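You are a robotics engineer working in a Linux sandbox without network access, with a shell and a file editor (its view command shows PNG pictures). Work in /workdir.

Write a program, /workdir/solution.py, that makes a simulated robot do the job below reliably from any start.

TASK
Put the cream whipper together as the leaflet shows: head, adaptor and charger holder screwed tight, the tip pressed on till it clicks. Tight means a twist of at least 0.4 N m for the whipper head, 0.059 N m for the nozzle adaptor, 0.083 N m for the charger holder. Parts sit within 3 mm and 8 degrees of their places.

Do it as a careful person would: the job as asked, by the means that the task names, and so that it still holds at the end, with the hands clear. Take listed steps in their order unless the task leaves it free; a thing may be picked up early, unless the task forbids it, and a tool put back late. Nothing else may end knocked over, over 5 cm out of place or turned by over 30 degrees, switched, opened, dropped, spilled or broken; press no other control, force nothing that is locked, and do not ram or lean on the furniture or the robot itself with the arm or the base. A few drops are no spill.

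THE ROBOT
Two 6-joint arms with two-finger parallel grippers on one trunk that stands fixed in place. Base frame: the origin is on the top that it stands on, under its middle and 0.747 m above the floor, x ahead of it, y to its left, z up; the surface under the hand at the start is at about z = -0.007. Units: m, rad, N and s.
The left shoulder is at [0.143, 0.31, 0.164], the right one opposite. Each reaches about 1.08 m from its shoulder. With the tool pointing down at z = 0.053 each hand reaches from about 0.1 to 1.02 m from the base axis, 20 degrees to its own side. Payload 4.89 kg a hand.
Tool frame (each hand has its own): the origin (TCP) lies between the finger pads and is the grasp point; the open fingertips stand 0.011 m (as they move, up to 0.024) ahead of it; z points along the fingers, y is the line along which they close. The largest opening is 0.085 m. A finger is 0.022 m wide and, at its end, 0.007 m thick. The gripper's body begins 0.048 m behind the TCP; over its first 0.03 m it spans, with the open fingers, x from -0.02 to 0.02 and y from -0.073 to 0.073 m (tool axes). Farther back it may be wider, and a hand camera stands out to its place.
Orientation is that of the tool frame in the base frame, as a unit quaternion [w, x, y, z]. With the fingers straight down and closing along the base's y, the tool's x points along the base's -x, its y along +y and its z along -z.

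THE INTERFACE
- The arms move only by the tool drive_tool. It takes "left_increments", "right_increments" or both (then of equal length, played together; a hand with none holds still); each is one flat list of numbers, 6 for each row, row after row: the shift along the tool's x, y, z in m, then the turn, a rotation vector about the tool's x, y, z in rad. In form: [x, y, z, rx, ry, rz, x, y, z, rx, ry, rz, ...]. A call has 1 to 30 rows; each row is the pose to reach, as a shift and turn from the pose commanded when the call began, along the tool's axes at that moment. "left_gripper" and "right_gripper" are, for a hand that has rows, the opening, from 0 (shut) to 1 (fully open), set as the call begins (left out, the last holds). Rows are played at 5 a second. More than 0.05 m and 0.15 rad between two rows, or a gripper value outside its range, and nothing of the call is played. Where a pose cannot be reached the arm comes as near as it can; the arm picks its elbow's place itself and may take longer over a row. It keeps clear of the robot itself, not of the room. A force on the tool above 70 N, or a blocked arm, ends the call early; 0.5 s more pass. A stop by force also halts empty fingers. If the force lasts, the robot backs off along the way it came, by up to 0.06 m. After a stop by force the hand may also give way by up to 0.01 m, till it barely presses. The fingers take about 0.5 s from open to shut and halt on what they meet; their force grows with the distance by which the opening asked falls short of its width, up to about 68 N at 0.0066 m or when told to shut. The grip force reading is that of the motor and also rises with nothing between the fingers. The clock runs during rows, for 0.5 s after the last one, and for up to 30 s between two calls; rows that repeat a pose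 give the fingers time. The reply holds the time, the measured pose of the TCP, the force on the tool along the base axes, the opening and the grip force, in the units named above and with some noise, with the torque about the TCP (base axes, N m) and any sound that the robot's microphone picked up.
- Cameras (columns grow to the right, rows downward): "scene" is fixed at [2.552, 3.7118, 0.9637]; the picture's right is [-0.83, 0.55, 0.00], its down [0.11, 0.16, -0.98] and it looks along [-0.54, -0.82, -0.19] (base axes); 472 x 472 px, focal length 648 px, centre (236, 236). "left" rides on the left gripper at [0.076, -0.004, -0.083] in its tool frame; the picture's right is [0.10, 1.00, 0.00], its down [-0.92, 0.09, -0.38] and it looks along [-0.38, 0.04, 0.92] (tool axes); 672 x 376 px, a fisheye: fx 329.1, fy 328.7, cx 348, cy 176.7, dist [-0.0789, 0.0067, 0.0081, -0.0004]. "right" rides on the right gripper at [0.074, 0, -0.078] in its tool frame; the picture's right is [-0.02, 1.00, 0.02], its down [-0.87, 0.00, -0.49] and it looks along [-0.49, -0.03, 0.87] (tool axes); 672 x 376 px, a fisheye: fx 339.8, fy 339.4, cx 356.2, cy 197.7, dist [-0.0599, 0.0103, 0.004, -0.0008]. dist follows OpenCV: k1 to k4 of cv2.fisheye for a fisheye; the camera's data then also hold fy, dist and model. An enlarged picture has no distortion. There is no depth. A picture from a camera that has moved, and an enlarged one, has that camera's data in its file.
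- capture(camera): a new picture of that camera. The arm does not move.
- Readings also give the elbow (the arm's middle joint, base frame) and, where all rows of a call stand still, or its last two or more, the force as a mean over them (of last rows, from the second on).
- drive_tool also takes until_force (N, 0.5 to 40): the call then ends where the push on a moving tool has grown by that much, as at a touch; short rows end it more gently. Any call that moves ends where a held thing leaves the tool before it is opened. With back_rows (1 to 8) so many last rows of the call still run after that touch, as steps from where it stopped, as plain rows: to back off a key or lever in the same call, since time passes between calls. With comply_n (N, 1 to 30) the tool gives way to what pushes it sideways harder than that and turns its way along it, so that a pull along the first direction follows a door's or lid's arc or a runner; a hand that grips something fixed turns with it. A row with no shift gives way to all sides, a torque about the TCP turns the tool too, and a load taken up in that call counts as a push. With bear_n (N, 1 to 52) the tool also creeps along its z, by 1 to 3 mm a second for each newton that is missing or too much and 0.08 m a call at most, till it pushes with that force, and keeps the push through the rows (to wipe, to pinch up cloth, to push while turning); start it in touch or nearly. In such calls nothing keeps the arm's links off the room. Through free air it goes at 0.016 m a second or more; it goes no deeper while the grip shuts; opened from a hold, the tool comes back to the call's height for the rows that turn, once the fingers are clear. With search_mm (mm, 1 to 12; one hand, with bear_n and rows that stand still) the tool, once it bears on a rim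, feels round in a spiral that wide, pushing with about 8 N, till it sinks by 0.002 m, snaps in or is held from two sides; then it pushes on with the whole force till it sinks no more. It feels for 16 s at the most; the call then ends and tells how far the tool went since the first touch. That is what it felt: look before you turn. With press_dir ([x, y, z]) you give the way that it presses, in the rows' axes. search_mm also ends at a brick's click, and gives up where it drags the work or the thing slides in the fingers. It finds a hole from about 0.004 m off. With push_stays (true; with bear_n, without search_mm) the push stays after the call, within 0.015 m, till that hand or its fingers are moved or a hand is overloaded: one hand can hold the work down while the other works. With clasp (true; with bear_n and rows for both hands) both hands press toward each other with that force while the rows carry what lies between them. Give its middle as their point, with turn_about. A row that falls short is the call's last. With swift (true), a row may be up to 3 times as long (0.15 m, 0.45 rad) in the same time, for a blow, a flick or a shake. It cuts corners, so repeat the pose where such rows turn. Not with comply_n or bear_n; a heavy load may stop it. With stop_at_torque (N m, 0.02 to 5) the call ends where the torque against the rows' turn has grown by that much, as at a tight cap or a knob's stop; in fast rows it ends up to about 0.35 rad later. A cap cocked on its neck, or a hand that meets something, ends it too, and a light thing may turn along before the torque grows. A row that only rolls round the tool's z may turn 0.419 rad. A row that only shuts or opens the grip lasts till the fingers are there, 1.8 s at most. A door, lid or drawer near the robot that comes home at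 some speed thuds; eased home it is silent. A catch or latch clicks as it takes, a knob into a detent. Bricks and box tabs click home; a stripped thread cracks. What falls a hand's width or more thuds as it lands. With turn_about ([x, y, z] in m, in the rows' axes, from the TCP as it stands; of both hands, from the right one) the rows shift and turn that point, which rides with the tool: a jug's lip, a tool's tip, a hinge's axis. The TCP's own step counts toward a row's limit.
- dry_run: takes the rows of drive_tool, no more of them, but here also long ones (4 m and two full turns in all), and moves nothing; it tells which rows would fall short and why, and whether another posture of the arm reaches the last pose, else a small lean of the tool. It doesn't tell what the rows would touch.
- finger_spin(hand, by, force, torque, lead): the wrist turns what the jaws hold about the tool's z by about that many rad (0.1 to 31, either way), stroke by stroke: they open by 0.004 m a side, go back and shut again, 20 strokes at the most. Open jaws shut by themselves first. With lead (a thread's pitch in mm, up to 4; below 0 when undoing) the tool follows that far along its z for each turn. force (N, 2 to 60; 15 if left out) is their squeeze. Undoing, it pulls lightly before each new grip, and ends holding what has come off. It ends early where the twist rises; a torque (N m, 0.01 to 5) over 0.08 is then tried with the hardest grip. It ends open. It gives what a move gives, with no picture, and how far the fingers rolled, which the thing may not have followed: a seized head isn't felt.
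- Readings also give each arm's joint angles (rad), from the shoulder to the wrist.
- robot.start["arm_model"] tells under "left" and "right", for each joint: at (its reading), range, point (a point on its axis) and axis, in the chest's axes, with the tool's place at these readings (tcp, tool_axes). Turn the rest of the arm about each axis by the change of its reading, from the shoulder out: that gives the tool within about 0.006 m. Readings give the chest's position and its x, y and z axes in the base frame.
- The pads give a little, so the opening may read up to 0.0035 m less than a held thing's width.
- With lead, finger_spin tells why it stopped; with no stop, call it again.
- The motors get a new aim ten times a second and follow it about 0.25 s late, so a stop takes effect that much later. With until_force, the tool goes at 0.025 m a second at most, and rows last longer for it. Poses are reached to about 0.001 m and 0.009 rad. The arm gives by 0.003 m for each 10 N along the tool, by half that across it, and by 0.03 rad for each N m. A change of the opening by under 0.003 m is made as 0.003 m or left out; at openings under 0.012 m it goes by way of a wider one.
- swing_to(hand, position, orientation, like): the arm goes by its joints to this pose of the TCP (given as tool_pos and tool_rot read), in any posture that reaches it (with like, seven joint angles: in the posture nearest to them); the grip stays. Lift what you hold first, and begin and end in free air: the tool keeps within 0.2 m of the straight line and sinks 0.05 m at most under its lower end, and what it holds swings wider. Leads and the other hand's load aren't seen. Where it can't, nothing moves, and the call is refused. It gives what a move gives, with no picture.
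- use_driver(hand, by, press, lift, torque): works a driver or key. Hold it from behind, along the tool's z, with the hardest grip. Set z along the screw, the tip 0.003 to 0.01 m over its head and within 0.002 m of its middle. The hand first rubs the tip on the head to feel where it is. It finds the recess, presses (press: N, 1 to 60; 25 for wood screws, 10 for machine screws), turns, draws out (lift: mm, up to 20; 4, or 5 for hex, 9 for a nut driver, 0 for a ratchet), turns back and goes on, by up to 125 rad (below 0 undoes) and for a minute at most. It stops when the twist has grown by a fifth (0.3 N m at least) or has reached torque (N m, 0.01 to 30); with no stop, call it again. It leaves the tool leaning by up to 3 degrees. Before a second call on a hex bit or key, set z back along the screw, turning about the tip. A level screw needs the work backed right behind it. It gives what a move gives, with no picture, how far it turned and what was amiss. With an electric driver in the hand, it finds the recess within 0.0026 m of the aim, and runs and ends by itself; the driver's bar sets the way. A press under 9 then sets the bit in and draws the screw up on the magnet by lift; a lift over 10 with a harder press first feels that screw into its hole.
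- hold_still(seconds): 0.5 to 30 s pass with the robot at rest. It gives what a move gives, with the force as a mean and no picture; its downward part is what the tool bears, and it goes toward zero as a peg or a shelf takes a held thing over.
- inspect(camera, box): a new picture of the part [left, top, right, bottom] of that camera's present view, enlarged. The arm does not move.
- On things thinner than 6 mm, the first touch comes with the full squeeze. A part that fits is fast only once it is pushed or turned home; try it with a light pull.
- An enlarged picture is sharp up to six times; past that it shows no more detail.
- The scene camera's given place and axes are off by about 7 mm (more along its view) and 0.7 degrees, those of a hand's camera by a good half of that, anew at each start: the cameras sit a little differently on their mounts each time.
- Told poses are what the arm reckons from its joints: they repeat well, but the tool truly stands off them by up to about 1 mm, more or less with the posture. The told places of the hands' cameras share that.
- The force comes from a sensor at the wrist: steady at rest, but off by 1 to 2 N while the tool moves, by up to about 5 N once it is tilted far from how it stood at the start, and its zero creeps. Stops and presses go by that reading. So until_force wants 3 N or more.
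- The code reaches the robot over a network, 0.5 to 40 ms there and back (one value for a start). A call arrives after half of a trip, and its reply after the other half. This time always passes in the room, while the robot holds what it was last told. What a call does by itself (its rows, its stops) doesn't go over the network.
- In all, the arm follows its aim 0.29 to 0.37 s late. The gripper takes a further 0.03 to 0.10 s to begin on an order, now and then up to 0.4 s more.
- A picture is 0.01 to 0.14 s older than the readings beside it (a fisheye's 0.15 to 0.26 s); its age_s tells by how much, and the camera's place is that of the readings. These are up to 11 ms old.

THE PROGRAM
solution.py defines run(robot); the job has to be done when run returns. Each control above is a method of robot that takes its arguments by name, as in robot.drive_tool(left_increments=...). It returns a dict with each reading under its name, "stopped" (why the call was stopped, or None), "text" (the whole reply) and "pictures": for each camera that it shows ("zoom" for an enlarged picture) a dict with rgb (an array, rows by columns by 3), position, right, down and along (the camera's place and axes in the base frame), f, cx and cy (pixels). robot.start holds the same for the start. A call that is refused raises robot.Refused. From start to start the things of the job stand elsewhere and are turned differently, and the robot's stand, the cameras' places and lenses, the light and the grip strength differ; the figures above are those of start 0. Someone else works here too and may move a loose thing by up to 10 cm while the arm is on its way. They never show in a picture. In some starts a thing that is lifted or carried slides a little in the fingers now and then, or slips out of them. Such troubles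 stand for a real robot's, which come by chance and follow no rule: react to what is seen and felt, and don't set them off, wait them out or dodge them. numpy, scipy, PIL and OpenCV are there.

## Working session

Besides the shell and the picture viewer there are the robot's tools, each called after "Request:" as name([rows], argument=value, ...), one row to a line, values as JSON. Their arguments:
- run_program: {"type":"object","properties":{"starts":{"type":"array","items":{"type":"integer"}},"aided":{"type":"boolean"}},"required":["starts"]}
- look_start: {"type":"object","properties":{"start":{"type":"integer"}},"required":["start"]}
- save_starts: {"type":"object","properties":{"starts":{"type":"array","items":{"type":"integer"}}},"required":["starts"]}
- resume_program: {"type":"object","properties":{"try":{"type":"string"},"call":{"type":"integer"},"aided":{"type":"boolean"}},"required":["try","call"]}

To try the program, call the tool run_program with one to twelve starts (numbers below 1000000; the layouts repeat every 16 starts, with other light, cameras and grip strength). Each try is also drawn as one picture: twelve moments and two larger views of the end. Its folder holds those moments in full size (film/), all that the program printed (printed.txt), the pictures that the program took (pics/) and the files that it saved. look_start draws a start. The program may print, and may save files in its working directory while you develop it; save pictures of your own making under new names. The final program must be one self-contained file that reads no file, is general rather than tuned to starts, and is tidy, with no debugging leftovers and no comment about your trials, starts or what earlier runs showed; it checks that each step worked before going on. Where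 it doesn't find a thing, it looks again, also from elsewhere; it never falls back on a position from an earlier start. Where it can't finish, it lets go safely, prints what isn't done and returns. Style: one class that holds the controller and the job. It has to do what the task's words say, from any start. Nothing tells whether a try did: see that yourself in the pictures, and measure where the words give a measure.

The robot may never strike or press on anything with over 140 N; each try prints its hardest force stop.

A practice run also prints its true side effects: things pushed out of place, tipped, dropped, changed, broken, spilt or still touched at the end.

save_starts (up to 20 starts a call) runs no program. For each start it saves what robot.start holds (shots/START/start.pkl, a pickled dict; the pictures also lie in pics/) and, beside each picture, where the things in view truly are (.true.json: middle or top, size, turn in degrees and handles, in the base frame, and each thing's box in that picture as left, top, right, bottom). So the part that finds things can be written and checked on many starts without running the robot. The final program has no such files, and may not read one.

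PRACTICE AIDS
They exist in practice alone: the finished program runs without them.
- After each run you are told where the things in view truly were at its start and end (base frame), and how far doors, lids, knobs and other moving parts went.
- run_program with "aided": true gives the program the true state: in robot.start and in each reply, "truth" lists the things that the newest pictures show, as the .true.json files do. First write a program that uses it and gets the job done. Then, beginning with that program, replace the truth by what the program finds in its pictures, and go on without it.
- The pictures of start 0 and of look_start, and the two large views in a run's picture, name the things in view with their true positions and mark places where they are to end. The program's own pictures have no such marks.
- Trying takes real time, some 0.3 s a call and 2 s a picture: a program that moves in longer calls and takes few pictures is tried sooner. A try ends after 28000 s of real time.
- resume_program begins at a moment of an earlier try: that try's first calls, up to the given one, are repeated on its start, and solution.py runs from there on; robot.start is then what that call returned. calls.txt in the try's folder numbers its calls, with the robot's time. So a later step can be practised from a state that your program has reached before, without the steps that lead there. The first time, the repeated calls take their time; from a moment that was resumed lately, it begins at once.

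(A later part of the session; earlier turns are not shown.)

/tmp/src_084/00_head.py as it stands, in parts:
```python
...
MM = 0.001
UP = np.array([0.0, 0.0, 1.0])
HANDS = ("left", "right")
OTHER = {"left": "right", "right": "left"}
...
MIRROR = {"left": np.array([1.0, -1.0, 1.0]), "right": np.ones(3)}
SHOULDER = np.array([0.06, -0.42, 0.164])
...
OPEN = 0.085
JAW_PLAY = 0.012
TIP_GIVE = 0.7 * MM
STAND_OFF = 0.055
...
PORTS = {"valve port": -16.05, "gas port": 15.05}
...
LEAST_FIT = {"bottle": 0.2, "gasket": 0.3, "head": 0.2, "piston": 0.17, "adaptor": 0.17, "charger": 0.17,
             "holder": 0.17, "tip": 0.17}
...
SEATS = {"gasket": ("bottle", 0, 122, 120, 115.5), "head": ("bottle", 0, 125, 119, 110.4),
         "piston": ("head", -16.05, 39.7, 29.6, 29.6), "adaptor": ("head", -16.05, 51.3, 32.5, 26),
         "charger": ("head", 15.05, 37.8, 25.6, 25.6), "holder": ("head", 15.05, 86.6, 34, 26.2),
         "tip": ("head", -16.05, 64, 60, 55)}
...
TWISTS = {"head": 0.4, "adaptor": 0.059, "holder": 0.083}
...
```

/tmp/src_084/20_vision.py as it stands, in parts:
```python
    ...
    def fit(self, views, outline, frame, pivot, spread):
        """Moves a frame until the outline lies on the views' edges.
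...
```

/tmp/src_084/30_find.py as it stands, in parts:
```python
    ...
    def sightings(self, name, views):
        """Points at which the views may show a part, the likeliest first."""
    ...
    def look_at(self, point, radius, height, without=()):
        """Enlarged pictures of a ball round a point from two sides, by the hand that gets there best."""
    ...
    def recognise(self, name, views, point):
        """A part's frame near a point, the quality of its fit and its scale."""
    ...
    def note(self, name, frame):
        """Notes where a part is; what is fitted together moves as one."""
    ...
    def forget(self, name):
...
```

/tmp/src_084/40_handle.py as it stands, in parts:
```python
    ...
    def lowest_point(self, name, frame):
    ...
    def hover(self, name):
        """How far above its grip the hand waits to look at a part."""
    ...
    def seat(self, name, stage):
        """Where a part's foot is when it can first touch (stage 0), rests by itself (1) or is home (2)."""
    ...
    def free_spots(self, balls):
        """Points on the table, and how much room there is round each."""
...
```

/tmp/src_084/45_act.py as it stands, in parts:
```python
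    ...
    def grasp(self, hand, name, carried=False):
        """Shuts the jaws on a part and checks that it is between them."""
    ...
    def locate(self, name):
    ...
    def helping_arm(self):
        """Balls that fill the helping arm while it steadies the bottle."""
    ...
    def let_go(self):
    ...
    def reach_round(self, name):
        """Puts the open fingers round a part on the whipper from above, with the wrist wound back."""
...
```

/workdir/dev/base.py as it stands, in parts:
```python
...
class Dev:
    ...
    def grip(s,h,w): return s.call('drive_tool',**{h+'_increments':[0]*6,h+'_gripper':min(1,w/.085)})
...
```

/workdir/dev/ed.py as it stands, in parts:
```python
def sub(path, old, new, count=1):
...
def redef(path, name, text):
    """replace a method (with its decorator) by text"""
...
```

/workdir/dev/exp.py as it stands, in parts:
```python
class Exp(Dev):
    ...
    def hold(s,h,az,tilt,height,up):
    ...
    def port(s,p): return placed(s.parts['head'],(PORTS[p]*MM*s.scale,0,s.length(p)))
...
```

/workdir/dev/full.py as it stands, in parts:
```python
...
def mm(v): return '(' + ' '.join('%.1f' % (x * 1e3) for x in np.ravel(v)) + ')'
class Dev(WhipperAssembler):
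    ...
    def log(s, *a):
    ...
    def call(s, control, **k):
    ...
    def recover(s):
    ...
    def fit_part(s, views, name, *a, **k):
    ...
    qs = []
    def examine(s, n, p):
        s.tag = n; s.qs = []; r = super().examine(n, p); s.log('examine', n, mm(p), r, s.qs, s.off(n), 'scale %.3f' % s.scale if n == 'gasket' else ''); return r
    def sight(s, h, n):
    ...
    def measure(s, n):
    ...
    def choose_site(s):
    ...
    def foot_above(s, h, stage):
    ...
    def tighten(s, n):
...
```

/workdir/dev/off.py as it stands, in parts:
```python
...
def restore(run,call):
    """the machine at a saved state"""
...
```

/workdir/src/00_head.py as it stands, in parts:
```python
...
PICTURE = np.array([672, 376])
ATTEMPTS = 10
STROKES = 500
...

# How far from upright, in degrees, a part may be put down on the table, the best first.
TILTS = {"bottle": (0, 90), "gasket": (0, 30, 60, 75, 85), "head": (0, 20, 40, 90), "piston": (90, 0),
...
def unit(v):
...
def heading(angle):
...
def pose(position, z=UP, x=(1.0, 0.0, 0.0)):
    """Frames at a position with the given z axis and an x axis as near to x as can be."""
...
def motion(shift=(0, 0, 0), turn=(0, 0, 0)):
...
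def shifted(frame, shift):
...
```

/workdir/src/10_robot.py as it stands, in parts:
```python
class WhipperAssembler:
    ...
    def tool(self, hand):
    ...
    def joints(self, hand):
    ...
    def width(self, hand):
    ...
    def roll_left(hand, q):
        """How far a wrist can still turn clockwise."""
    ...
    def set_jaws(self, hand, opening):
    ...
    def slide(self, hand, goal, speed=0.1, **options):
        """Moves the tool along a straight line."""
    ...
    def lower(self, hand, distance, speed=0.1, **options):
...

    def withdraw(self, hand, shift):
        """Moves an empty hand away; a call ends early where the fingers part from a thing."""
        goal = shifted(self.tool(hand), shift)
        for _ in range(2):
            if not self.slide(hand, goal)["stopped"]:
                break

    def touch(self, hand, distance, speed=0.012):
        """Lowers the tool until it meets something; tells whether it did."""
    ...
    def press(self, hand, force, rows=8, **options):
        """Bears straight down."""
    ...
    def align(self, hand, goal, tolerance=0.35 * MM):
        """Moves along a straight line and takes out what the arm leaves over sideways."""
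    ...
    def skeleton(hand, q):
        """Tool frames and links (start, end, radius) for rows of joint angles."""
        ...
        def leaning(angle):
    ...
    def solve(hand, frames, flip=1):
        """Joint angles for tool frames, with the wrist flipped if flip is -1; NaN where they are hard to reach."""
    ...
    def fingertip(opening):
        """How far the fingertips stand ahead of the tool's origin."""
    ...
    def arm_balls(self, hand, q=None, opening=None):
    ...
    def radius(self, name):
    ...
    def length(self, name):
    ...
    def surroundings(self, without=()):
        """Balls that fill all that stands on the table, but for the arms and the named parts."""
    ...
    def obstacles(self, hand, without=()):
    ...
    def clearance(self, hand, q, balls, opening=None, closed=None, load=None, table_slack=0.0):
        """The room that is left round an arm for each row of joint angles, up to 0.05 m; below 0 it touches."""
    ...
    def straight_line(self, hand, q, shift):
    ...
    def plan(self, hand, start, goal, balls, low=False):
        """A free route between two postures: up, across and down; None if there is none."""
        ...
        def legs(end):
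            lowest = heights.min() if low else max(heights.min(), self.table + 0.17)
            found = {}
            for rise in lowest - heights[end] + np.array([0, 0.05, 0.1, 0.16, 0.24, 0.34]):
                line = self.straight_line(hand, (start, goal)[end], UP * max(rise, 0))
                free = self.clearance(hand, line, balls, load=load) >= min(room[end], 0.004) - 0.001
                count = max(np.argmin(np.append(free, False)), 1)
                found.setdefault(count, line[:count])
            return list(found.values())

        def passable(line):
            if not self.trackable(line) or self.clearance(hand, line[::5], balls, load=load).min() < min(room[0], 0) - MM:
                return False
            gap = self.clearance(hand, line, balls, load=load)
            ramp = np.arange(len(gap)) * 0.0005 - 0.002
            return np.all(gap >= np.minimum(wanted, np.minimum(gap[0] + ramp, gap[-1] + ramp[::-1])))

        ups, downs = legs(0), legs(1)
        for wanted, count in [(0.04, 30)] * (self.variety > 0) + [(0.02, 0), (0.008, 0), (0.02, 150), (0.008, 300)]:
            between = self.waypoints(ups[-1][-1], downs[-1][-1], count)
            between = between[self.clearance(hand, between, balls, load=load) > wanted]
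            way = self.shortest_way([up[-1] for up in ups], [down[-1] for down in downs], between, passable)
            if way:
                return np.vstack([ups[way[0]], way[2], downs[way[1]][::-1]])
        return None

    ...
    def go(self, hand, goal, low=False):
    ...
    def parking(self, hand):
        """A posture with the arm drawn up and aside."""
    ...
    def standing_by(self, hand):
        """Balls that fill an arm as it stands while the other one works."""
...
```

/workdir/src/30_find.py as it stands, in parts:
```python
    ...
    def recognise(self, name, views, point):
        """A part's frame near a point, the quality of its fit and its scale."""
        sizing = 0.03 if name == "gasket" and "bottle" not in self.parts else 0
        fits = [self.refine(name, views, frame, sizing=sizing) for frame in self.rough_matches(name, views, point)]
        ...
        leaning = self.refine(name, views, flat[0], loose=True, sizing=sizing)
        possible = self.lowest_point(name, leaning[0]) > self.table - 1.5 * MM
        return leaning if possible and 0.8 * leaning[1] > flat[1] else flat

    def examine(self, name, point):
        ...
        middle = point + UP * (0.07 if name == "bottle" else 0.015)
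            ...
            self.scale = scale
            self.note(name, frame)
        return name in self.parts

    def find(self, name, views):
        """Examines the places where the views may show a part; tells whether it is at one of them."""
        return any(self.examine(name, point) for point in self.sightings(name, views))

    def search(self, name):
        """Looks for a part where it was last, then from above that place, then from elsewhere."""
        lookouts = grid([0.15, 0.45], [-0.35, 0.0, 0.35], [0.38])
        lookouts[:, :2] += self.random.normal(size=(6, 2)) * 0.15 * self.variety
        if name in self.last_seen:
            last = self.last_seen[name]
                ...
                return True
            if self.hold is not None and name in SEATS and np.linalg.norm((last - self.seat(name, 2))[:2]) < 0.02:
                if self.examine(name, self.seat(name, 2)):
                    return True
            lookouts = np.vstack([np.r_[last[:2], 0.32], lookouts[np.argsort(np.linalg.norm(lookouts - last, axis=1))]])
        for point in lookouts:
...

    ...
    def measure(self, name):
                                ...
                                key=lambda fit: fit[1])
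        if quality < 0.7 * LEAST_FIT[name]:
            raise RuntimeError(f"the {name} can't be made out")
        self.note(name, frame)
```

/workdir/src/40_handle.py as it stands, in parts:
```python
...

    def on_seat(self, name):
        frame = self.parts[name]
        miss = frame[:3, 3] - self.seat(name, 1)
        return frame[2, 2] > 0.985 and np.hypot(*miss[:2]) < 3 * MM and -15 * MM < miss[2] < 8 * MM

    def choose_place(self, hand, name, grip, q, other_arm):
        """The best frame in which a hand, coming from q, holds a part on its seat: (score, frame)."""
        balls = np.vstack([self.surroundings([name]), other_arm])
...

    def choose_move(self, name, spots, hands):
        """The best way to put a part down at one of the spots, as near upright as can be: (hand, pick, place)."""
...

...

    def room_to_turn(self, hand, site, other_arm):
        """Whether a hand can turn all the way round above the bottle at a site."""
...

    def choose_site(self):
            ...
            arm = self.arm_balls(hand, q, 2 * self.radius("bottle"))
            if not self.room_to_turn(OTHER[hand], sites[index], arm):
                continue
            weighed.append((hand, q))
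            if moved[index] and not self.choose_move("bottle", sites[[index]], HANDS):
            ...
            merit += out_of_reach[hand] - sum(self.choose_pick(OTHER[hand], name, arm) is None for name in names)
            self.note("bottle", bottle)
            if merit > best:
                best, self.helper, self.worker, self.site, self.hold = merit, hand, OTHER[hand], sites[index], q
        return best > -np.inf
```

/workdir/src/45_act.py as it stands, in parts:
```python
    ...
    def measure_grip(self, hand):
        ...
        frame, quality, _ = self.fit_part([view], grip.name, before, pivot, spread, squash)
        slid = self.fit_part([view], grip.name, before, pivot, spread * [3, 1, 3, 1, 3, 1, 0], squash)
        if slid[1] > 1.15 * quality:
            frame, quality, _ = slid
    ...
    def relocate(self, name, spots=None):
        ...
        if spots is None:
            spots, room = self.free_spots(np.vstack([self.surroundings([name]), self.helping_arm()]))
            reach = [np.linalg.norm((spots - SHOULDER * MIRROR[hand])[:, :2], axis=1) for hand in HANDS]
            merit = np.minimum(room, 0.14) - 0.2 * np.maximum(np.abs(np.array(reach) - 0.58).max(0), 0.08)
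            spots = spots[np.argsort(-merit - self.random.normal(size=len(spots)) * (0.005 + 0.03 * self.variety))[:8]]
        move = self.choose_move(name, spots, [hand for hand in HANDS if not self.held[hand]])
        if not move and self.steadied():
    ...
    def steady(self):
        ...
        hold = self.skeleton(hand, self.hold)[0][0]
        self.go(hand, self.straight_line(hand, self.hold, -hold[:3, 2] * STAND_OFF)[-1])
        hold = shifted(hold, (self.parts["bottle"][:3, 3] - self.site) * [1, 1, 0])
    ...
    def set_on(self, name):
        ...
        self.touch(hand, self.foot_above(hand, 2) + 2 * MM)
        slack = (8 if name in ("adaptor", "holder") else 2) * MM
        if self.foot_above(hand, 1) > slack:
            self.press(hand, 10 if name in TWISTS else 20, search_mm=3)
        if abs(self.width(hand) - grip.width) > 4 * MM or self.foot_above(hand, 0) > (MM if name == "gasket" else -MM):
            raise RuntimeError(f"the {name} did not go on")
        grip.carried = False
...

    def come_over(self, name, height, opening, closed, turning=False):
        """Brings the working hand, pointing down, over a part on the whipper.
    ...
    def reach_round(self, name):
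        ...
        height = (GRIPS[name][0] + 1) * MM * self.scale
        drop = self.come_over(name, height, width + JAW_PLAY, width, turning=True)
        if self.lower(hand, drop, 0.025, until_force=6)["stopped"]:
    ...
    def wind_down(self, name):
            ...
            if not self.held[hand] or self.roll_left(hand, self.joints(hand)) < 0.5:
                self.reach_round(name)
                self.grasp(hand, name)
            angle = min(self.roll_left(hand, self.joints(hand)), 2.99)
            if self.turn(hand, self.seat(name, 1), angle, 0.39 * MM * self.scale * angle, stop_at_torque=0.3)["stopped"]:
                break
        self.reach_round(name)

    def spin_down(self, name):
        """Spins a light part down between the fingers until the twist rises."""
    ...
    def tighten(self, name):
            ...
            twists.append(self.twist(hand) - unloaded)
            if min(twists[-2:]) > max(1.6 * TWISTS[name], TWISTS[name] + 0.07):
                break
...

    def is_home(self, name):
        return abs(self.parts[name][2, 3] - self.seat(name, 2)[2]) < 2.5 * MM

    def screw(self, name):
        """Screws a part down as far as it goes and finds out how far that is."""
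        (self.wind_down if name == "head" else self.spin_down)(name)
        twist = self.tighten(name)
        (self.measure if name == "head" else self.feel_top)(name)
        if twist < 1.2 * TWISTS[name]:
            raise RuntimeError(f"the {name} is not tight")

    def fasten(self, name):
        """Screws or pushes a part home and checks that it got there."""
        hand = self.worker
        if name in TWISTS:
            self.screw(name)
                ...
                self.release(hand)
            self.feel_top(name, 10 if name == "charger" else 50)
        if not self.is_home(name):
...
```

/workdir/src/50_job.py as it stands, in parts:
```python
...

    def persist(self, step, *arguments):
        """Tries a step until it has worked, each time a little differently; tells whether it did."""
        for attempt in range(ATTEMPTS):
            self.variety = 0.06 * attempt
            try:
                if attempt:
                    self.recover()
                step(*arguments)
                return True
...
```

```bash
cd /workdir; dev/pr.sh 067_start110 100 235 230 | cut -c1-230 | head -50
```

```text
#103 examine head (208.0 -8.0 -8.2) True [0.43,0.18,0.16,0.15,0.43] ERR (0.5 0.3 -0.2) yaw 1 tilt 0 
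#103 ===== survey True sim 182s real 245s
#103 SITE True left ('(275.0 70.0 -8.2)','(214.8 -394.2 -8.2)',array([ 1.07, 0.41, 2.63, 1.47,-2.22,-0.  ])) 16s
#103 RELOCATE bottle
#103 TAKE right bottle lean 30 to axis 30
#107 sight right bottle [0.68] (0.3 -0.0 0.0) ERR (0.1 -0.2 -0.5) tilt 0/0
#114 grip bottle [0.69,0.69] (-0.6 0.0 -1.2) 0.3deg ERR (-0.0 -0.6 0.7) tilt 0/0
#118 grip bottle [0.72,0.72] (-0.1 0.1 0.0) 0.0deg ERR (0.3 0.6 0.9) tilt 0/1
#120    . R {'until_force': 4} ['STOP 8: force'] (278.0 74.4 94.0) F [-0.7,0.3,-7.3] M [0.0,-0.07,0.04] w 0.062
#129 examine bottle (275.5 70.0 -8.2) True [0.59,0.14,0.14,0.14,0.69] ERR (-0.1 0.2 -0.5) tilt 0/0 
#138 sight left bottle [0.5] (2.3 -1.2 0.0) ERR (2.2 -1.0 -0.5) tilt 0/0
#148 measure bottle [0.57] (-1.9 1.2 1.2) ERR (0.3 0.2 0.7) tilt 0/0
#148 TAKE right gasket lean -0 to axis 0
#154 sight right gasket [0.77] (-1.0 -0.2 0.0) ERR (-1.3 -0.7 1.2) tilt 0/0
#161 grip gasket [0.61,0.61] (0.4 -0.1 -0.8) 1.1deg ERR (-1.8 0.4 1.7) tilt 1/1
#164 grip gasket [0.62,0.63] (0.3 -0.0 -0.4) 0.4deg ERR (-1.5 0.1 2.8) tilt 1/1
#170    . R {'until_force': 4} ['STOP 5: force'] (275.6 68.8 155.3) F [0.2,-1.2,1.1] M [0.04,0.02,-0.04] w 0.022
#170 foot gasket (0.3 -0.2 2.1)
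#171    . R {'bear_n': 20,'search_mm': 3} ['the right tool went since the first touch: [0.0005,-0.0066,-0.0009]','STOP 8: the held thing left the tool'] (276.1 62.0 154.2) F [3.0,-16.8,9.5] M [-0.28,-0.09,0.01] w 0.0112
#171 !! SETBACK ('the gasket did not go on') set_on<bring<add<persist
#175    . R {} ['heard: thud'] (275.5 68.5 286.6) F [-0.4,-0.5,0.6] M [0.06,-0.04,-0.01] w 0.0848
#181 examine gasket (275.3 69.2 121.2) True [0.27,0.37,0.25,0.21,0.45] ERR (-0.7 -1.2 3.3) tilt 22/18 scale 1.111
#191 measure bottle [0.33] (-0.6 2.0 -0.3) ERR (0.7 0.2 0.4) tilt 0/0
#191 TAKE right gasket lean 22 to axis 0
#196 sight right gasket [0.35] (0.8 -0.0 0.0) ERR (0.2 -1.3 3.3) tilt 22/18
#201    . R {'right_g': 0.0} ['STOP 1: the force on the tool passed its limit at 75 N (the readings are from after the stop)'] (274.8 73.7 154.7) F [-0.9,0.5,0.9] M [-0.03,-0.1,0.04] w 0.0
#202 !! SETBACK ('the gasket is not between the fingers') grasp<take<bring<add<persist
#212 examine gasket (274.7 71.2 121.0) True [0.31,0.22,0.21,0.18,0.48] ERR (0.0 -0.1 -0.4) tilt 5/6 scale 1.111
#217    . R {'until_force': 4} ['STOP 6: force'] (275.3 71.4 157.9) F [0.3,-0.4,0.9] M [0.04,0.06,-0.01] w 0.0332
#218    . R {'bear_n': 50} [] (275.5 71.9 153.8) F [-3.8,-5.4,48.8] M [-0.09,0.22,0.19] w 0.0344
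#219    . R {} ['STOP 2: the held thing left the tool'] (274.2 70.6 173.0) F [0.0,-0.3,-0.1] M [0.04,-0.01,-0.01] w 0.0332
#221 HOME gasket (-0.0) ERR (0.7 -0.8 0.2) tilt 0/0
#221 ===== add gasket True sim 408s real 630s
#221 RELOCATE head
#221 TAKE right head lean -30 to axis 30
#226 sight right head [0.46] (-0.1 -0.5 0.0) ERR (0.4 -0.2 -0.2) yaw 0 tilt 0
#233 grip head [0.53,0.53] (-0.9 -0.0 0.4) 0.5deg ERR (-0.5 -0.1 0.3) yaw 1 tilt 0
```

```bash
cd /workdir; for n in 98 99 100 101 102 104 108; do echo "== $n"; dev/pr.sh 067_start$n 0 9999 200 | grep -B3 -A6 -m1 "foot gasket" | grep -v "TAKE\|sight" | uniq | cut -c1-170; done; cd dev; cat > /tmp/t.py <<'E'
from off import *
m=restore('067_start108',151); h='right'; q=m.joints(h); print(q,m.tool(h)[:3,3],m.walls)
for n,b in (('leaflet',m.leaflet),('clutter',m.clutter),('other',m.arm_balls('left')),('all',m.obstacles(h))): print(n,m.clearance(h,q,b))
for a,b,r in m.skeleton(h,q)[1]: print(a[0],b[0],r,[d-max(a[0]@n,b[0]@n) for n,d in m.walls])
print(m.leaflet[[0,16,-17,-1]])
E
python3 - < /tmp/t.py
```

```text
== 98
#158 grip gasket [0.67,0.67] (0.1 0.0 0.2) 0.5deg ERR (0.2 -0.3 0.1) tilt 0/0
#161 grip gasket [0.65,0.65] (0.3 0.0 -0.4) 0.4deg ERR (0.4 0.3 1.1) tilt 0/0
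#166    . L {'until_force': 4} ['STOP 6: force'] (310.0 -210.3 144.0) F [-0.5,0.2,-0.5] M [-0.14,-0.12,0.03] w 0.0203
#166 foot gasket (0.4 -0.5 0.0)
#172    . L {'until_force': 4} ['STOP 6: force'] (309.9 -209.1 147.7) F [-1.1,0.5,1.2] M [0.0,-0.14,0.02] w 0.0299
#173    . L {'bear_n': 50} [] (310.6 -209.2 142.4) F [-4.0,12.0,50.0] M [0.42,0.41,-0.28] w 0.032
#174    . L {} ['STOP 2: the held thing left the tool'] (309.9 -209.0 158.2) F [-0.5,-0.4,0.2] M [0.06,-0.08,0.0] w 0.0291
#176 HOME gasket (-0.2) ERR (-0.1 0.8 1.0) tilt 0/0
#176 ===== add gasket True sim 306s real 431s
== 99
#206 grip gasket [0.58,0.58] (0.9 0.0 0.2) 0.5deg ERR (-0.0 1.4 1.9) tilt 0/0
#210 grip gasket [0.56,0.56] (0.4 -0.0 -0.5) 0.4deg ERR (0.3 2.0 2.3) tilt 0/1
#214    . L {'until_force': 4} ['STOP 5: force'] (415.3 -350.1 149.2) F [-0.6,1.4,1.6] M [0.04,-0.06,0.0] w 0.0196
#214 foot gasket (0.3 -0.1 1.6)
#221    . L {'until_force': 4} ['STOP 8: force'] (414.7 -348.4 153.6) F [-0.2,0.3,0.6] M [-0.04,-0.03,0.01] w 0.0305
#222    . L {'bear_n': 50} [] (415.3 -349.1 146.7) F [-3.0,7.0,46.2] M [0.26,0.12,-0.18] w 0.0311
#223    . L {} ['STOP 2: the held thing left the tool'] (415.2 -348.7 160.2) F [0.3,0.1,0.1] M [0.01,0.03,0.0] w 0.0297
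#225 HOME gasket (-2.1) ERR (0.1 1.3 -0.7) tilt 0/0
#225 ===== add gasket True sim 399s real 623s
== 100
#234 grip gasket [0.68,0.68] (0.0 -0.0 0.1) 0.1deg ERR (0.2 -0.6 -0.3) tilt 0/0
#237 grip gasket [0.72,0.72] (0.2 0.0 -0.2) 0.2deg ERR (0.1 -0.5 -0.4) tilt 1/0
#241    . L {'until_force': 4} ['STOP 5: force'] (486.2 49.3 147.2) F [0.2,0.4,0.8] M [-0.05,0.1,0.01] w 0.0225
#241 foot gasket (-0.0 -0.0 0.1)
#247    . L {'until_force': 4} ['STOP 7: force'] (486.7 49.4 152.5) F [-0.1,0.3,1.7] M [-0.08,-0.02,0.0] w 0.0303
#248    . L {'bear_n': 50} ['STOP 6: the force on the tool passed its limit at 70 N (the readings are from after the stop)'] (488.2 48.5 147.5) F [-0.4,-0.3,3.9] M [-0.04
#250 HOME gasket (0.8) ERR (-0.6 0.8 1.1) tilt 0/1
#250 ===== add gasket True sim 447s real 546s
#257 measure bottle [0.54] (0.2 -0.6 -0.9) ERR (0.6 0.3 -0.1) tilt 0/0
== 101
#188 grip gasket [0.14,0.54] (0.5 0.0 -8.3) 1.8deg ERR (-1.7 -0.1 1.7) tilt 2/2
#191 grip gasket [0.55,0.55] (0.1 0.0 -0.1) 0.2deg ERR (-1.1 0.6 2.2) tilt 0/2
#194    . R {'until_force': 4} ['STOP 3: force'] (277.3 0.6 144.8) F [-1.1,-0.4,0.6] M [0.01,0.05,0.01] w 0.0203
#194 foot gasket (0.3 0.3 5.9)
#195    . R {'bear_n': 20,'search_mm': 3} ['the right tool went since the first touch: [-0.0011,-0.0001,-0.0028]'] (276.3 0.6 141.2) F [-1.5,1.5,6.3] M [0.12,0.0,0.15] w 
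#195 foot gasket (-0.8 0.4 2.3)
#201    . R {'until_force': 4} ['STOP 6: force'] (276.6 0.1 154.8) F [-0.1,-0.4,1.1] M [-0.01,0.02,0.01] w 0.0307
#202    . R {'bear_n': 50} [] (277.0 1.4 148.4) F [-5.9,-6.1,50.9] M [-0.42,0.53,0.17] w 0.0323
#203    . R {} ['STOP 2: the held thing left the tool'] (276.2 -0.2 168.6) F [0.4,0.0,-0.5] M [-0.01,0.05,0.0] w 0.0307
#205 HOME gasket (1.0) ERR (-0.2 -0.7 -0.1) tilt 0/0
== 102
#163 grip gasket [0.57,0.58] (1.2 -0.0 -1.8) 1.1deg ERR (-0.5 0.1 2.2) tilt 1/0
#166 grip gasket [0.59,0.59] (0.5 -0.0 -0.6) 0.5deg ERR (-1.3 -0.4 2.0) tilt 1/1
#168    . R {'until_force': 4} ['STOP 5: force'] (207.5 33.5 150.8) F [-0.2,-0.5,1.1] M [0.13,-0.01,-0.01] w 0.0208
#168 foot gasket (0.4 -0.0 1.8)
#175    . R {'until_force': 4} ['STOP 7: force'] (206.1 33.4 156.3) F [-0.1,-0.2,0.3] M [0.01,0.0,-0.01] w 0.0315
#176    . R {'bear_n': 50} [] (205.7 34.6 151.1) F [-6.3,-6.9,49.9] M [-0.39,0.16,-0.04] w 0.0328
#178 HOME gasket (0.1) ERR (-0.3 0.3 0.6) tilt 0/0
#178 ===== add gasket True sim 314s real 468s
#185 measure bottle [0.68] (0.3 0.3 -0.6) ERR (1.0 0.5 0.2) tilt 0/0
== 104
#207 grip gasket [0.67,0.67] (-0.6 0.1 1.2) 0.2deg ERR (-0.2 0.1 -0.0) tilt 0/0
#211 grip gasket [0.62,0.62] (0.7 0.0 -0.1) 1.1deg ERR (-0.9 0.0 1.2) tilt 0/0
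#217    . L {'until_force': 4} ['STOP 5: force'] (380.5 -139.6 154.9) F [-0.5,1.1,-0.2] M [-0.24,-0.04,-0.01] w 0.0215
#217 foot gasket (-0.2 -0.4 0.9)
#224    . L {'until_force': 4} ['STOP 7: force'] (380.4 -139.4 157.8) F [-0.7,1.0,0.4] M [-0.12,-0.07,0.0] w 0.0318
#225    . L {'bear_n': 50} [] (380.8 -139.0 151.5) F [-8.0,10.5,49.0] M [0.7,0.15,0.34] w 0.0333
#226    . L {} ['STOP 2: the held thing left the tool'] (380.3 -139.0 169.3) F [-0.6,0.0,-0.3] M [0.0,-0.1,-0.01] w 0.0314
#228 HOME gasket (-1.4) ERR (-0.6 0.9 -0.0) tilt 0/0
#228 ===== add gasket True sim 401s real 635s
== 108
#354 grip gasket [0.68,0.68] (-0.5 0.1 0.7) 1.8deg ERR (-0.2 0.3 -0.3) tilt 0/0
#357 grip gasket [0.66,0.66] (0.4 -0.1 -0.4) 0.4deg ERR (-0.4 0.2 0.0) tilt 0/0
#361    . R {'until_force': 4} ['STOP 6: force'] (131.9 -104.0 142.3) F [-0.2,0.6,-0.3] M [-0.03,-0.09,0.02] w 0.0216
#361 foot gasket (-0.3 -0.2 0.1)
#367    . R {'until_force': 4} ['STOP 6: force'] (132.9 -104.1 148.1) F [-0.7,0.4,-0.7] M [-0.07,-0.08,0.02] w 0.0313
#368    . R {'bear_n': 50} ['STOP 4: the force on the tool passed its limit at 70 N (the readings are from after the stop)'] (133.3 -103.6 143.1) F [-0.2,0.3,0.2] M [-0.0
#370 HOME gasket (0.5) ERR (-0.5 -1.0 0.6) tilt 0/0
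#370 ===== add gasket True sim 697s real 1059s
#377 measure bottle [0.62] (-0.2 0.5 -0.4) ERR (-0.7 0.4 0.0) tilt 0/0
[ 0.283  0.801  2.145  3.695  2.403 -2.449] [ 0.6153 -0.3056  0.0244] [(array([0.7625, 0.6469, 0.    ]), np.float64(0.5493462071268875))]
leaflet [0.0047]
clutter [-0.0033]
other [0.0047]
all [-0.0033]
[ 0.06  -0.42   0.034] [ 0.06  -0.42   0.164] 0.1 [np.float64(0.7753084262098797)]
[ 0.0488 -0.3816  0.164 ] [ 0.0181 -0.276   0.164 ] 0.088 [np.float64(0.7140670768556308)]
[ 0.0181 -0.276   0.164 ] [ 0.3111 -0.1908  0.4598] 0.076 [np.float64(0.43548790391337044)]
[ 0.3474 -0.3156  0.4598] [ 0.3084 -0.1811  0.4598] 0.095 [np.float64(0.43140514728975377)]
[ 0.3511 -0.3281  0.4598] [ 0.4242 -0.3068  0.0753] 0.058 [np.float64(0.42432574542211)]
[ 0.4276 -0.3183  0.0753] [ 0.4038 -0.2367  0.0753] 0.064 [np.float64(0.39452162206970876)]
[ 0.3733 -0.1893  0.0603] [ 0.4591 -0.1644  0.1434] 0.042 [np.float64(0.3056196916655626)]
[ 0.4449 -0.1516  0.1542] [ 0.5367 -0.2342  0.0842] 0.042 [np.float64(0.29162937732027017)]
[[ 0.6024 -0.1562 -0.005   0.016 ]
 [ 0.6989 -0.0047  0.252   0.016 ]
 [ 0.2583  0.0631 -0.005   0.016 ]
 [ 0.3548  0.2145  0.252   0.016 ]]
```

```bash
cd /workdir; dev/pr.sh 067_start108 1040 1130 260 | head -30; dev/pr.sh 067_start108 590 660 200 | grep -A14 "TAKE.*charger" | head -18
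```

```text
#1045 measure head [0.25,0.25,0.08] (0.1 0.8 0.0) ERR (-0.3 -0.0 0.5) yaw 0 tilt 0
#1045 TAKE right tip lean 45 to axis 45
#1050 sight right tip [0.57] (-0.3 -0.1 0.0) ERR (0.0 -0.6 -0.2) tilt 90/89
#1057 grip tip [0.62,0.63] (-0.5 0.1 0.9) 1.7deg ERR (-0.5 0.3 -0.6) tilt 88/89
#1061 grip tip [0.54,0.54] (0.0 -0.0 0.1) 0.1deg ERR (0.2 -0.5 0.5) tilt 0/1
#1063    . R {'until_force': 4} ['STOP 5: force'] (118.9 -70.8 209.4) F [2.1,2.1,2.1] M [-0.16,0.35,-0.25] w 0.0161
#1063 foot tip (0.3 -0.3 3.5)
#1064    . R {'bear_n': 20,'search_mm': 3} ['the right tool went since the first touch: [-0.0002,-0.0016,-0.0028]',] (118.7 -72.4 206.0) F [3.5,2.7,8.3] M [-0.26,0.28,-0.31] w 0.0156
#1064 foot tip (0.7 -1.6 0.1)
#1066    . R {} ['right: row 3 (row 3: the arm would meet the other arm; short by 0.017 m and 0.0 rad)',] (118.0 -73.1 236.9) F [2.7,2.2,0.7] M [-0.18,0.31,-0.31] w 0.0283
#1068    . R {} ['heard: thud',] (125.5 -88.2 254.3) F [0.4,0.3,-0.1] M [-0.05,0.06,0.01] w 0.0
#1071    . R {'until_force': 4} [] (125.7 -88.3 220.5) F [0.7,0.0,0.7] M [0.0,0.09,0.03] w 0.0
#1073 !! SETBACK ('the tip is not on its seat') feel_top<fasten<add<persist
#1082 examine tip (125.1 -88.2 161.0) True [0.1,0.1,0.25,0.06,0.14] ERR (-179.2 161.0 169.2) tilt 90/89 
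#1082 RELOCATE tip
#1086 !! SETBACK ('no hand can take the tip') relocate<bring<add<persist
#1088 RELOCATE tip
#1088 !! SETBACK ('no hand can take the tip') relocate<bring<add<persist
#1090 RELOCATE tip
#1090 !! SETBACK ('no hand can take the tip') relocate<bring<add<persist
#1092 RELOCATE tip
#1092 !! SETBACK ('no hand can take the tip') relocate<bring<add<persist
#1093 RELOCATE tip
#1093 !! SETBACK ('no hand can take the tip') relocate<bring<add<persist
#1094 RELOCATE tip
#1094 !! SETBACK ('no hand can take the tip') relocate<bring<add<persist
#1095 RELOCATE tip
#1095 !! SETBACK ('no hand can take the tip') relocate<bring<add<persist
#1096 RELOCATE tip
#1096 !! SETBACK ('no hand can take the tip') relocate<bring<add<persist
#626 TAKE right charger lean 15 to axis 105
#632 sight right charger [0.52] (0.4 -0.5 0.0) ERR (-0.3 -0.7 0.2) tilt 90/90
#639 grip charger [0.58,0.56] (0.6 0.1 -0.5) 1.4deg ERR (-0.3 0.4 -0.3) tilt 91/90
#643 grip charger [0.57,0.57] (0.2 -0.1 -0.2) 0.7deg ERR (-0.6 0.5 1.2) tilt 1/1
#645    . R {'until_force': 4} ['STOP 9: force'] (157.1 -127.4 163.3) F [2.9,-2.2,0.2] M [-0.13,-0.14,-0.05] w 0.0173
#645 foot charger (0.3 -0.3 1.1)
#645 foot charger (0.3 -0.3 1.1)
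#653    . R {'until_force': 4} ['STOP 6: force'] (139.5 -116.7 217.3) F [-0.2,0.3,1.8] M [-0.04,-0.03,0.03] w 0.0
#654    . R {'bear_n': 10} [] (139.9 -116.2 217.3) F [-0.4,-0.2,10.3] M [-0.04,0.03,0.05] w 0.0
#656 HOME charger (0.2) ERR (0.4 0.0 0.2) tilt 0/0
#656 ===== add charger True sim 1245s real 2424s
#656 RELOCATE holder
#656 TAKE right holder lean 0 to axis 90
#660 sight right holder [0.23] (0.1 0.5 0.0) ERR (-0.3 -0.2 0.2) tilt 90/90
```

```bash
cd /workdir/dev; python3 - <<'E'
exec(open('ed.py').read())
# planner stages
sub(R,"min(room[end], 0.004) - 0.001","min(room[end], wanted / 2) - MM")
sub(R,'''        ups, downs = legs(0), legs(1)
        for wanted, count in [(0.04, 30)] * (self.variety > 0) + [(0.02, 0), (0.008, 0), (0.02, 150), (0.008, 300)]:
''','''        stages = [(0.04, 30)] * (self.variety > 0) + [(0.02, 0)] + [(0.008, 0)] * low + [(0.02, 150), (0.008, 300)]
        for wanted, count in stages:
            ups, downs = legs(0), legs(1)
''')
# site
redef(A,'room_to_turn','''
    def room_to_turn(self, hand, point, rise, balls, opening):
        """The room that a hand has while it points down and turns round, at a point and a little way above it."""
        outward = unit((point - SHOULDER * MIRROR[hand]) * [1, 1, 0])
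        points = np.array([point - 0.02 * outward, point + 0.03 * outward + rise * UP])
        q = self.solve(hand, pose(points[:, None], -UP, heading(np.radians(np.arange(0, 360, 15)))))
        q = q[~np.isnan(q[:, 0])]
        return self.clearance(hand, q, balls, opening).min() if len(q) >= 42 else -1.0

    def before_hold(self, hand, hold):
        """The posture from which a hand goes straight on to its hold on the bottle."""
        return self.straight_line(hand, hold, -self.skeleton(hand, hold)[0][0, :3, 2] * STAND_OFF)[-1]
''')
sub(A,'''            if not self.room_to_turn(OTHER[hand], sites[index], arm):
                continue
''','''            top = sites[index] + UP * 0.138 * self.scale
            if (self.room_to_turn(OTHER[hand], top, 0.15, self.surroundings(self.fitted), OPEN) < 0.01
                    or self.room_to_turn(OTHER[hand], top + UP * 0.015, 0.135, arm, 0.075) < 0.002):
                continue
''')
sub(A,'''            self.note("bottle", bottle)
            if merit > best:
''','''            balls = np.vstack([self.surroundings(), self.standing_by(OTHER[hand])])
            self.note("bottle", bottle)
            if merit > best and self.plan(hand, self.parking(hand), self.before_hold(hand, q), balls) is not None:
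''')
sub(C,"self.go(hand, self.straight_line(hand, self.hold, -hold[:3, 2] * STAND_OFF)[-1])","self.go(hand, self.before_hold(hand, self.hold))")
# spots
sub(C,'''            spots, room = self.free_spots(np.vstack([self.surroundings([name]), self.helping_arm()]))
            reach = [np.linalg.norm((spots - SHOULDER * MIRROR[hand])[:, :2], axis=1) for hand in HANDS]
            merit = np.minimum(room, 0.14) - 0.2 * np.maximum(np.abs(np.array(reach) - 0.58).max(0), 0.08)
            spots = spots[np.argsort(-merit - self.random.normal(size=len(spots)) * (0.005 + 0.03 * self.variety))[:8]]
''','''            spots = self.handy_spots(name)
''')
sub(A,'''    def choose_move(self''','''    def handy_spots(self, name):
        """Roomy points on the table, near both arms, from which the working hand can take a part any way round."""
        balls = np.vstack([self.surroundings([name]), self.helping_arm()])
        spots, room = self.free_spots(balls)
        reach = np.array([np.linalg.norm((spots - SHOULDER * MIRROR[hand])[:, :2], axis=1) for hand in HANDS])
        merit = np.minimum(room, 0.1) - 0.2 * np.maximum(np.abs(reach - 0.58).max(0), 0.08)
        merit += self.random.normal(size=len(spots)) * (0.005 + 0.03 * self.variety)
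        if self.hold is not None:
            for index in np.nonzero(room > 0.035)[0]:
                merit[index] += 0.15 * (self.room_to_turn(self.worker, spots[index] + UP * 0.06, 0.1, balls, 0.05) > 0.003)
        return spots[np.argsort(-merit)[:8]]

    def choose_move(self''')
# on_seat
redef(A,'on_seat','''
    def on_seat(self, name):
        frame = self.parts[name]
        miss = frame[:3, 3] - self.seat(name, 1)
        upright, aside, above = (0.87, 6, 11) if name == "gasket" else (0.985, 3, 8)
        return frame[2, 2] > upright and np.hypot(*miss[:2]) < aside * MM and -15 * MM < miss[2] < above * MM
''')
# finding
sub(F,'''        possible = self.lowest_point(name, leaning[0]) > self.table - 1.5 * MM
        return leaning if possible and 0.8 * leaning[1] > flat[1] else flat
''','''        height = self.lowest_point(name, leaning[0]) - self.table
        if height < -3 * MM or 0.8 * leaning[1] < flat[1]:
            return flat
        return shifted(leaning[0], -UP * height * (height < 3.5 * MM)), *leaning[1:]
''')
redef(F,'examine','''
    def examine(self, name, point, least=0.0):
        """Takes a close look at a place; gives how well the part shows there if better than least, else 0."""
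        middle = point + UP * (0.07 if name == "bottle" else 0.015)
        try:
            views = self.look_at(middle, max(self.length(name) / 2, 1.2 * self.radius(name)) + 0.022, 0.15)
        except RuntimeError:
            return 0.0
        frame, quality, scale = self.recognise(name, views, point)
        if quality < max(least, LEAST_FIT[name]):
            return 0.0
        self.scale = scale
        self.note(name, frame)
        return quality
''')
redef(F,'find','''
    def find(self, name, views):
        """Examines the places where the views may show a part; tells whether it is at one of them."""
        best = 0.0
        for point in self.sightings(name, views):
            if best < 1.7 * LEAST_FIT[name]:
                best = max(best, self.examine(name, point, best))
        return best > 0
''')
sub(F,'''            if self.hold is not None and name in SEATS and np.linalg.norm((last - self.seat(name, 2))[:2]) < 0.02:
                if self.examine(name, self.seat(name, 2)):
                    return True
''','''            if self.hold is not None and name in SEATS:
                miss = last - self.seat(name, 2)
                if np.hypot(*miss[:2]) < 0.02 and miss[2] > -3 * MM and self.examine(name, self.seat(name, 2)):
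                    return True
''')
sub(F,'''        if quality < 0.7 * LEAST_FIT[name]:
            raise RuntimeError(f"the {name} can't be made out")
''','''        if quality < 0.7 * LEAST_FIT[name]:
            raise RuntimeError(f"the {name} can't be made out")
        frame[2, 3] = self.parts[name][2, 3]
''')
# in-hand slides
sub(C,'''        slid = self.fit_part([view], grip.name, before, pivot, spread * [3, 1, 3, 1, 3, 1, 0], squash)
''','''        starts = [pivot @ motion(turn=(0, angle, 0)) @ np.linalg.inv(pivot) @ before for angle in (0, -0.4, 0.4)]
        slid = max((self.fit_part([view], grip.name, start, pivot, spread * [3, 1, 3, 1, 3, 1, 0], squash)
                    for start in starts), key=lambda fit: fit[1])
''')
sub(C,'''        self.note(name, frame)
        self.withdraw(hand, UP * self.hover(name))
''','''        self.note(name, frame)
        if not self.withdraw(hand, UP * self.hover(name)):
            self.withdraw(hand, -0.04 * self.tool(hand)[:3, 2])
''')
redef(R,'withdraw','''
    def withdraw(self, hand, shift):
        """Moves an empty hand away and tells whether it got there; a call ends where the fingers part from a thing."""
        goal = shifted(self.tool(hand), shift)
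        if self.slide(hand, goal)["stopped"]:
            self.slide(hand, goal)
        return np.linalg.norm((goal - self.tool(hand))[:3, 3]) < 5 * MM
''')
# seats
redef(C,'come_over','''
    def summit(self, name):
        """The way from a part's foot to the middle of its top; of the head, to the top of its valve port."""
        if name == "head":
            return self.parts[name][:3, 0] * PORTS["valve port"] * MM * self.scale + UP * self.length("valve port")
        return UP * self.length(name)

    def come_over(self, name, offset, opening, closed, turning=False):
        """Brings the working hand, pointing down, over a part on the whipper.

        Gives how far it has to go down for the fingertips to be at an offset from the part's foot.
        """
        hand, frame = self.worker, self.parts[name]
        foot = np.r_[self.seat(name, 1)[:2], frame[2, 3]]
        frames = pose(foot + offset + UP * self.fingertip(closed), -UP, heading(np.radians(np.arange(0, 360, 5))))
        q = self.solve(hand, frames)
        room = self.clearance(hand, q, self.obstacles(hand, [name, "bottle", "gasket"]), opening, closed)
        if name == "head" and turning:
            room[np.abs(frames[:, :3, 1] @ frame[:3, 1]) > 0.65] = -1
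        ease = self.roll_left(hand, q) if turning else -np.abs(q - self.joints(hand))[:, 5]
        best = np.argmax(100 * np.minimum(room, 0.006) + 0.1 * np.nan_to_num(ease))
        if room[best] < -MM:
            raise RuntimeError(f"there is no room above the {name}")
        drop = (self.summit(name) - offset)[2] + self.radius(name) * np.hypot(*frame[:2, 2]) + 0.008
        self.set_jaws(hand, opening)
        self.go(hand, shifted(frames[best], UP * (drop + 0.014)), low=True)
        self.align(hand, shifted(frames[best], UP * drop), 0.35 * MM if turning else 0.7 * MM)
        return (self.tool(hand) - frames[best])[2, 3]
''')
sub(C,"drop = self.come_over(name, height, width + JAW_PLAY","drop = self.come_over(name, UP * height, width + JAW_PLAY")
sub(C,'''        slack = (8 if name in ("adaptor", "holder") else 2) * MM
        if self.foot_above(hand, 1) > slack:
            self.press(hand, 10 if name in TWISTS else 20, search_mm=3)
        if abs(self.width(hand) - grip.width) > 4 * MM or self.foot_above(hand, 0) > (MM if name == "gasket" else -MM):
''','''        if self.foot_above(hand, 1) > {"gasket": 4, "adaptor": 8, "holder": 8}.get(name, 2) * MM:
            self.press(hand, 20 if name == "piston" else 10, search_mm=3)
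        if abs(self.width(hand) - grip.width) > 4 * MM or self.foot_above(hand, 0) > (2 * MM if name == "gasket" else -MM):
''')
sub(C,'''    def spin_down(self''','''    def settle(self, name):
        """Rests a loose sleeve on the rim of its port and lets go, so that it finds the thread by itself."""
        hand = self.worker
        self.reach_round(name)
        centred = self.tool(hand)
        for side in (1, -1, 1, -1):
            self.grasp(hand, name)
            loose = not self.lower(hand, -0.008, 0.012, until_force=6)["stopped"]
            if loose:
                self.align(hand, centred @ motion((side * 2.4 * MM, 0, -0.008)))
                self.touch(hand, 0.009, 0.006)
            self.set_jaws(hand, 2 * self.radius(name) + JAW_PLAY)
            self.held[hand] = None
            self.align(hand, centred)
            if not loose:
                break

    def spin_down(self''')
sub(C,'''        self.reach_round(name)
        self.grasp(hand, name)
        force, torque = (25, 0.25) if name == "holder" else (15, 0.1)
        self.call("finger_spin", hand=hand, by=30, force=force, torque=torque, lead=2.0 * self.scale)
''','''        (self.settle if name == "holder" else self.reach_round)(name)
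        self.grasp(hand, name)
        force, torque = (25, 0.25) if name == "holder" else (15, 0.1)
        for _ in range(3):
            reply = self.call("finger_spin", hand=hand, by=30, force=force, torque=torque, lead=2.0 * self.scale)
            if "stopped" in reply["text"]:
                break
''')
sub(C,"max(1.6 * TWISTS[name], TWISTS[name] + 0.07)","max(2 * TWISTS[name], TWISTS[name] + 0.1)")
redef(C,'feel_top','''
    def feel_top(self, name, forces=()):
        """Finds a part's height with the fingertips on its top, after pushing it with each of the forces."""
        hand = self.worker
        opening = 0.03 * self.scale if name == "gasket" else 0.0
        self.come_over(name, self.summit(name), opening, opening)
        to_foot = self.fingertip(opening) - TIP_GIVE * (1 + max(forces, default=0) / 50) + self.summit(name)[2]
        touched = self.touch(hand, self.tool(hand)[2, 3] - to_foot - self.seat(name, 2)[2] + 5 * MM)
        for force in forces:
            if touched and not (name == "tip" and self.clicked):
                self.press(hand, force, rows=20 if force > 50 else 8)
        foot = np.r_[self.seat(name, 2)[:2], self.tool(hand)[2, 3] - to_foot]
        self.withdraw(hand, UP * 0.04)
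        self.note(name, pose(foot, UP, self.parts[name][:3, 0]))
        if not touched:
            self.forget(name)
            raise RuntimeError(f"the {name} is not on its seat")
''')
redef(C,'is_home','''
    def is_home(self, name):
        return self.parts[name][2, 3] - self.seat(name, 2)[2] < 2.6 * MM
''')
redef(C,'screw','''
    def screw(self, name):
        """Screws a part down as far as it goes and finds out how far that is."""
        (self.wind_down if name == "head" else self.spin_down)(name)
        twist = self.tighten(name)
        if name == "head":
            self.measure(name)
            self.note("bottle", shifted(self.parts["bottle"], (self.parts[name][:3, 3] - self.seat(name, 2)) * [1, 1, 0]))
        self.feel_top(name)
        if twist < 1.2 * TWISTS[name]:
            raise RuntimeError(f"the {name} is not tight")
''')
sub(C,'self.feel_top(name, 10 if name == "charger" else 50)','self.feel_top(name, PUSHES[name])')
sub(H,'''# How far from upright''','''# The forces in N with which the other parts are pushed home, one after the other.
PUSHES = {"gasket": (32, 50), "piston": (32, 50), "charger": (10,), "tip": (32, 50, 52)}

# How far from upright''')
sub(H,"ATTEMPTS = 10","ATTEMPTS = 16")
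sub(J,'''            self.variety = 0.06 * attempt
            try:
                if attempt:
                    self.recover()
''','''            self.variety = min(0.06 * attempt, 0.5)
            try:
                if attempt:
                    self.recover()
                if attempt % 4 == 3 and arguments:
                    self.start_afresh(*arguments)
''')
sub(J,'''    def persist(self''','''    def start_afresh(self, name):
        """After repeated setbacks, doubts where a part was seen and thinks again about how to hold the bottle."""
        self.let_go()
        self.locate("bottle")
        if name in self.parts and not self.on_seat(name):
            self.forget(name)
            del self.last_seen[name]
        self.locate(name)
        self.choose_site()

    def persist(self''')
sub('full.py',"def examine(s, n, p):\n        s.tag = n; s.qs = []; r = super().examine(n, p); s.log('examine', n, mm(p), r, s.qs,","def examine(s, n, p, *a):\n        s.tag = n; s.qs = []; r = super().examine(n, p, *a); s.log('examine', n, mm(p), r > 0, s.qs,")
E
cat t10.py; grep -n "grip charger" ../runs/067_start108/log.txt | cut -c1-150; ls ../runs/067_start108/*grip_charger*
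```

```text
exec(open('sv.py').read()); exec(open('devmix.py').read()); exec(open('plot.py').read())
def world(s):
    f=f'/tmp/w{s}.pkl'
    if not os.path.exists(f):
        m,V=survey_data(s); back=m.find_leaflet(V); m.find_table(V,back); m.rule_out(V,m.leaflet)
        m.scale=m.truth['bottle']['size'][2]/.122; m.table=m.truth['bottle']['foot_top_z'][0]
        for n in PARTS: m.parts[n]=Dev.true_frame(m,n); m.rule_out(V,m.part_balls(n,m.parts[n]))
        m.find_clutter(V); pickle.dump({k:getattr(m,k) for k in ('parts','scale','table','walls','leaflet','clutter','edge_distance','mount')},open(f,'wb'))
    m=machine(s); m.__dict__.update(pickle.load(open(f,'rb'))); return m
if __name__=='__main__':
  ims=[]
  for s in map(int,sys.argv[1:]):
    m=world(s); t=time.time(); r=m.choose_site(); print(s,r,m.helper,m.site,m.parts['bottle'][:2,3],r and m.hold,'%.0fs'%(time.time()-t))
    print('   no grips',{h:[n for n in PARTS if not m.free_grips(h,n,m.surroundings([n]))] for h in HANDS})
    ims.append(plot(m,title=str(s)))
    if not r: continue
    m.note('bottle',pose(m.site)); out=[]
    for n in PARTS[1:]:
        p=m.choose_pick(m.worker,n,m.helping_arm()); out.append(n+(' NONE' if p is None else ' %.0f/%.0f'%(np.degrees(np.arccos(-p[2,2])),np.degrees(np.arccos(-p[:3,2]@m.parts[n][:3,2])))))
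    print('   ',' | '.join(out))
  sheet(ims,3)
432:#567 grip charger [0.12, 0.43] (5.6 -0.0 10.2) 15.7deg ERR (-0.2 -1.3 4.3) tilt 74/62
435:#571 grip charger [0.43, 0.43] (1.2 -0.1 -0.2) 2.5deg ERR (6.0 -5.8 0.2) tilt 3/24
490:#639 grip charger [0.58, 0.56] (0.6 0.1 -0.5) 1.4deg ERR (-0.3 0.4 -0.3) tilt 91/90
493:#643 grip charger [0.57, 0.57] (0.2 -0.1 -0.2) 0.7deg ERR (-0.6 0.5 1.2) tilt 1/1
../runs/067_start108/p0567_measure_grip_charger.pkl
../runs/067_start108/p0571_measure_grip_charger.pkl
../runs/067_start108/p0639_measure_grip_charger.pkl
../runs/067_start108/p0643_measure_grip_charger.pkl
```

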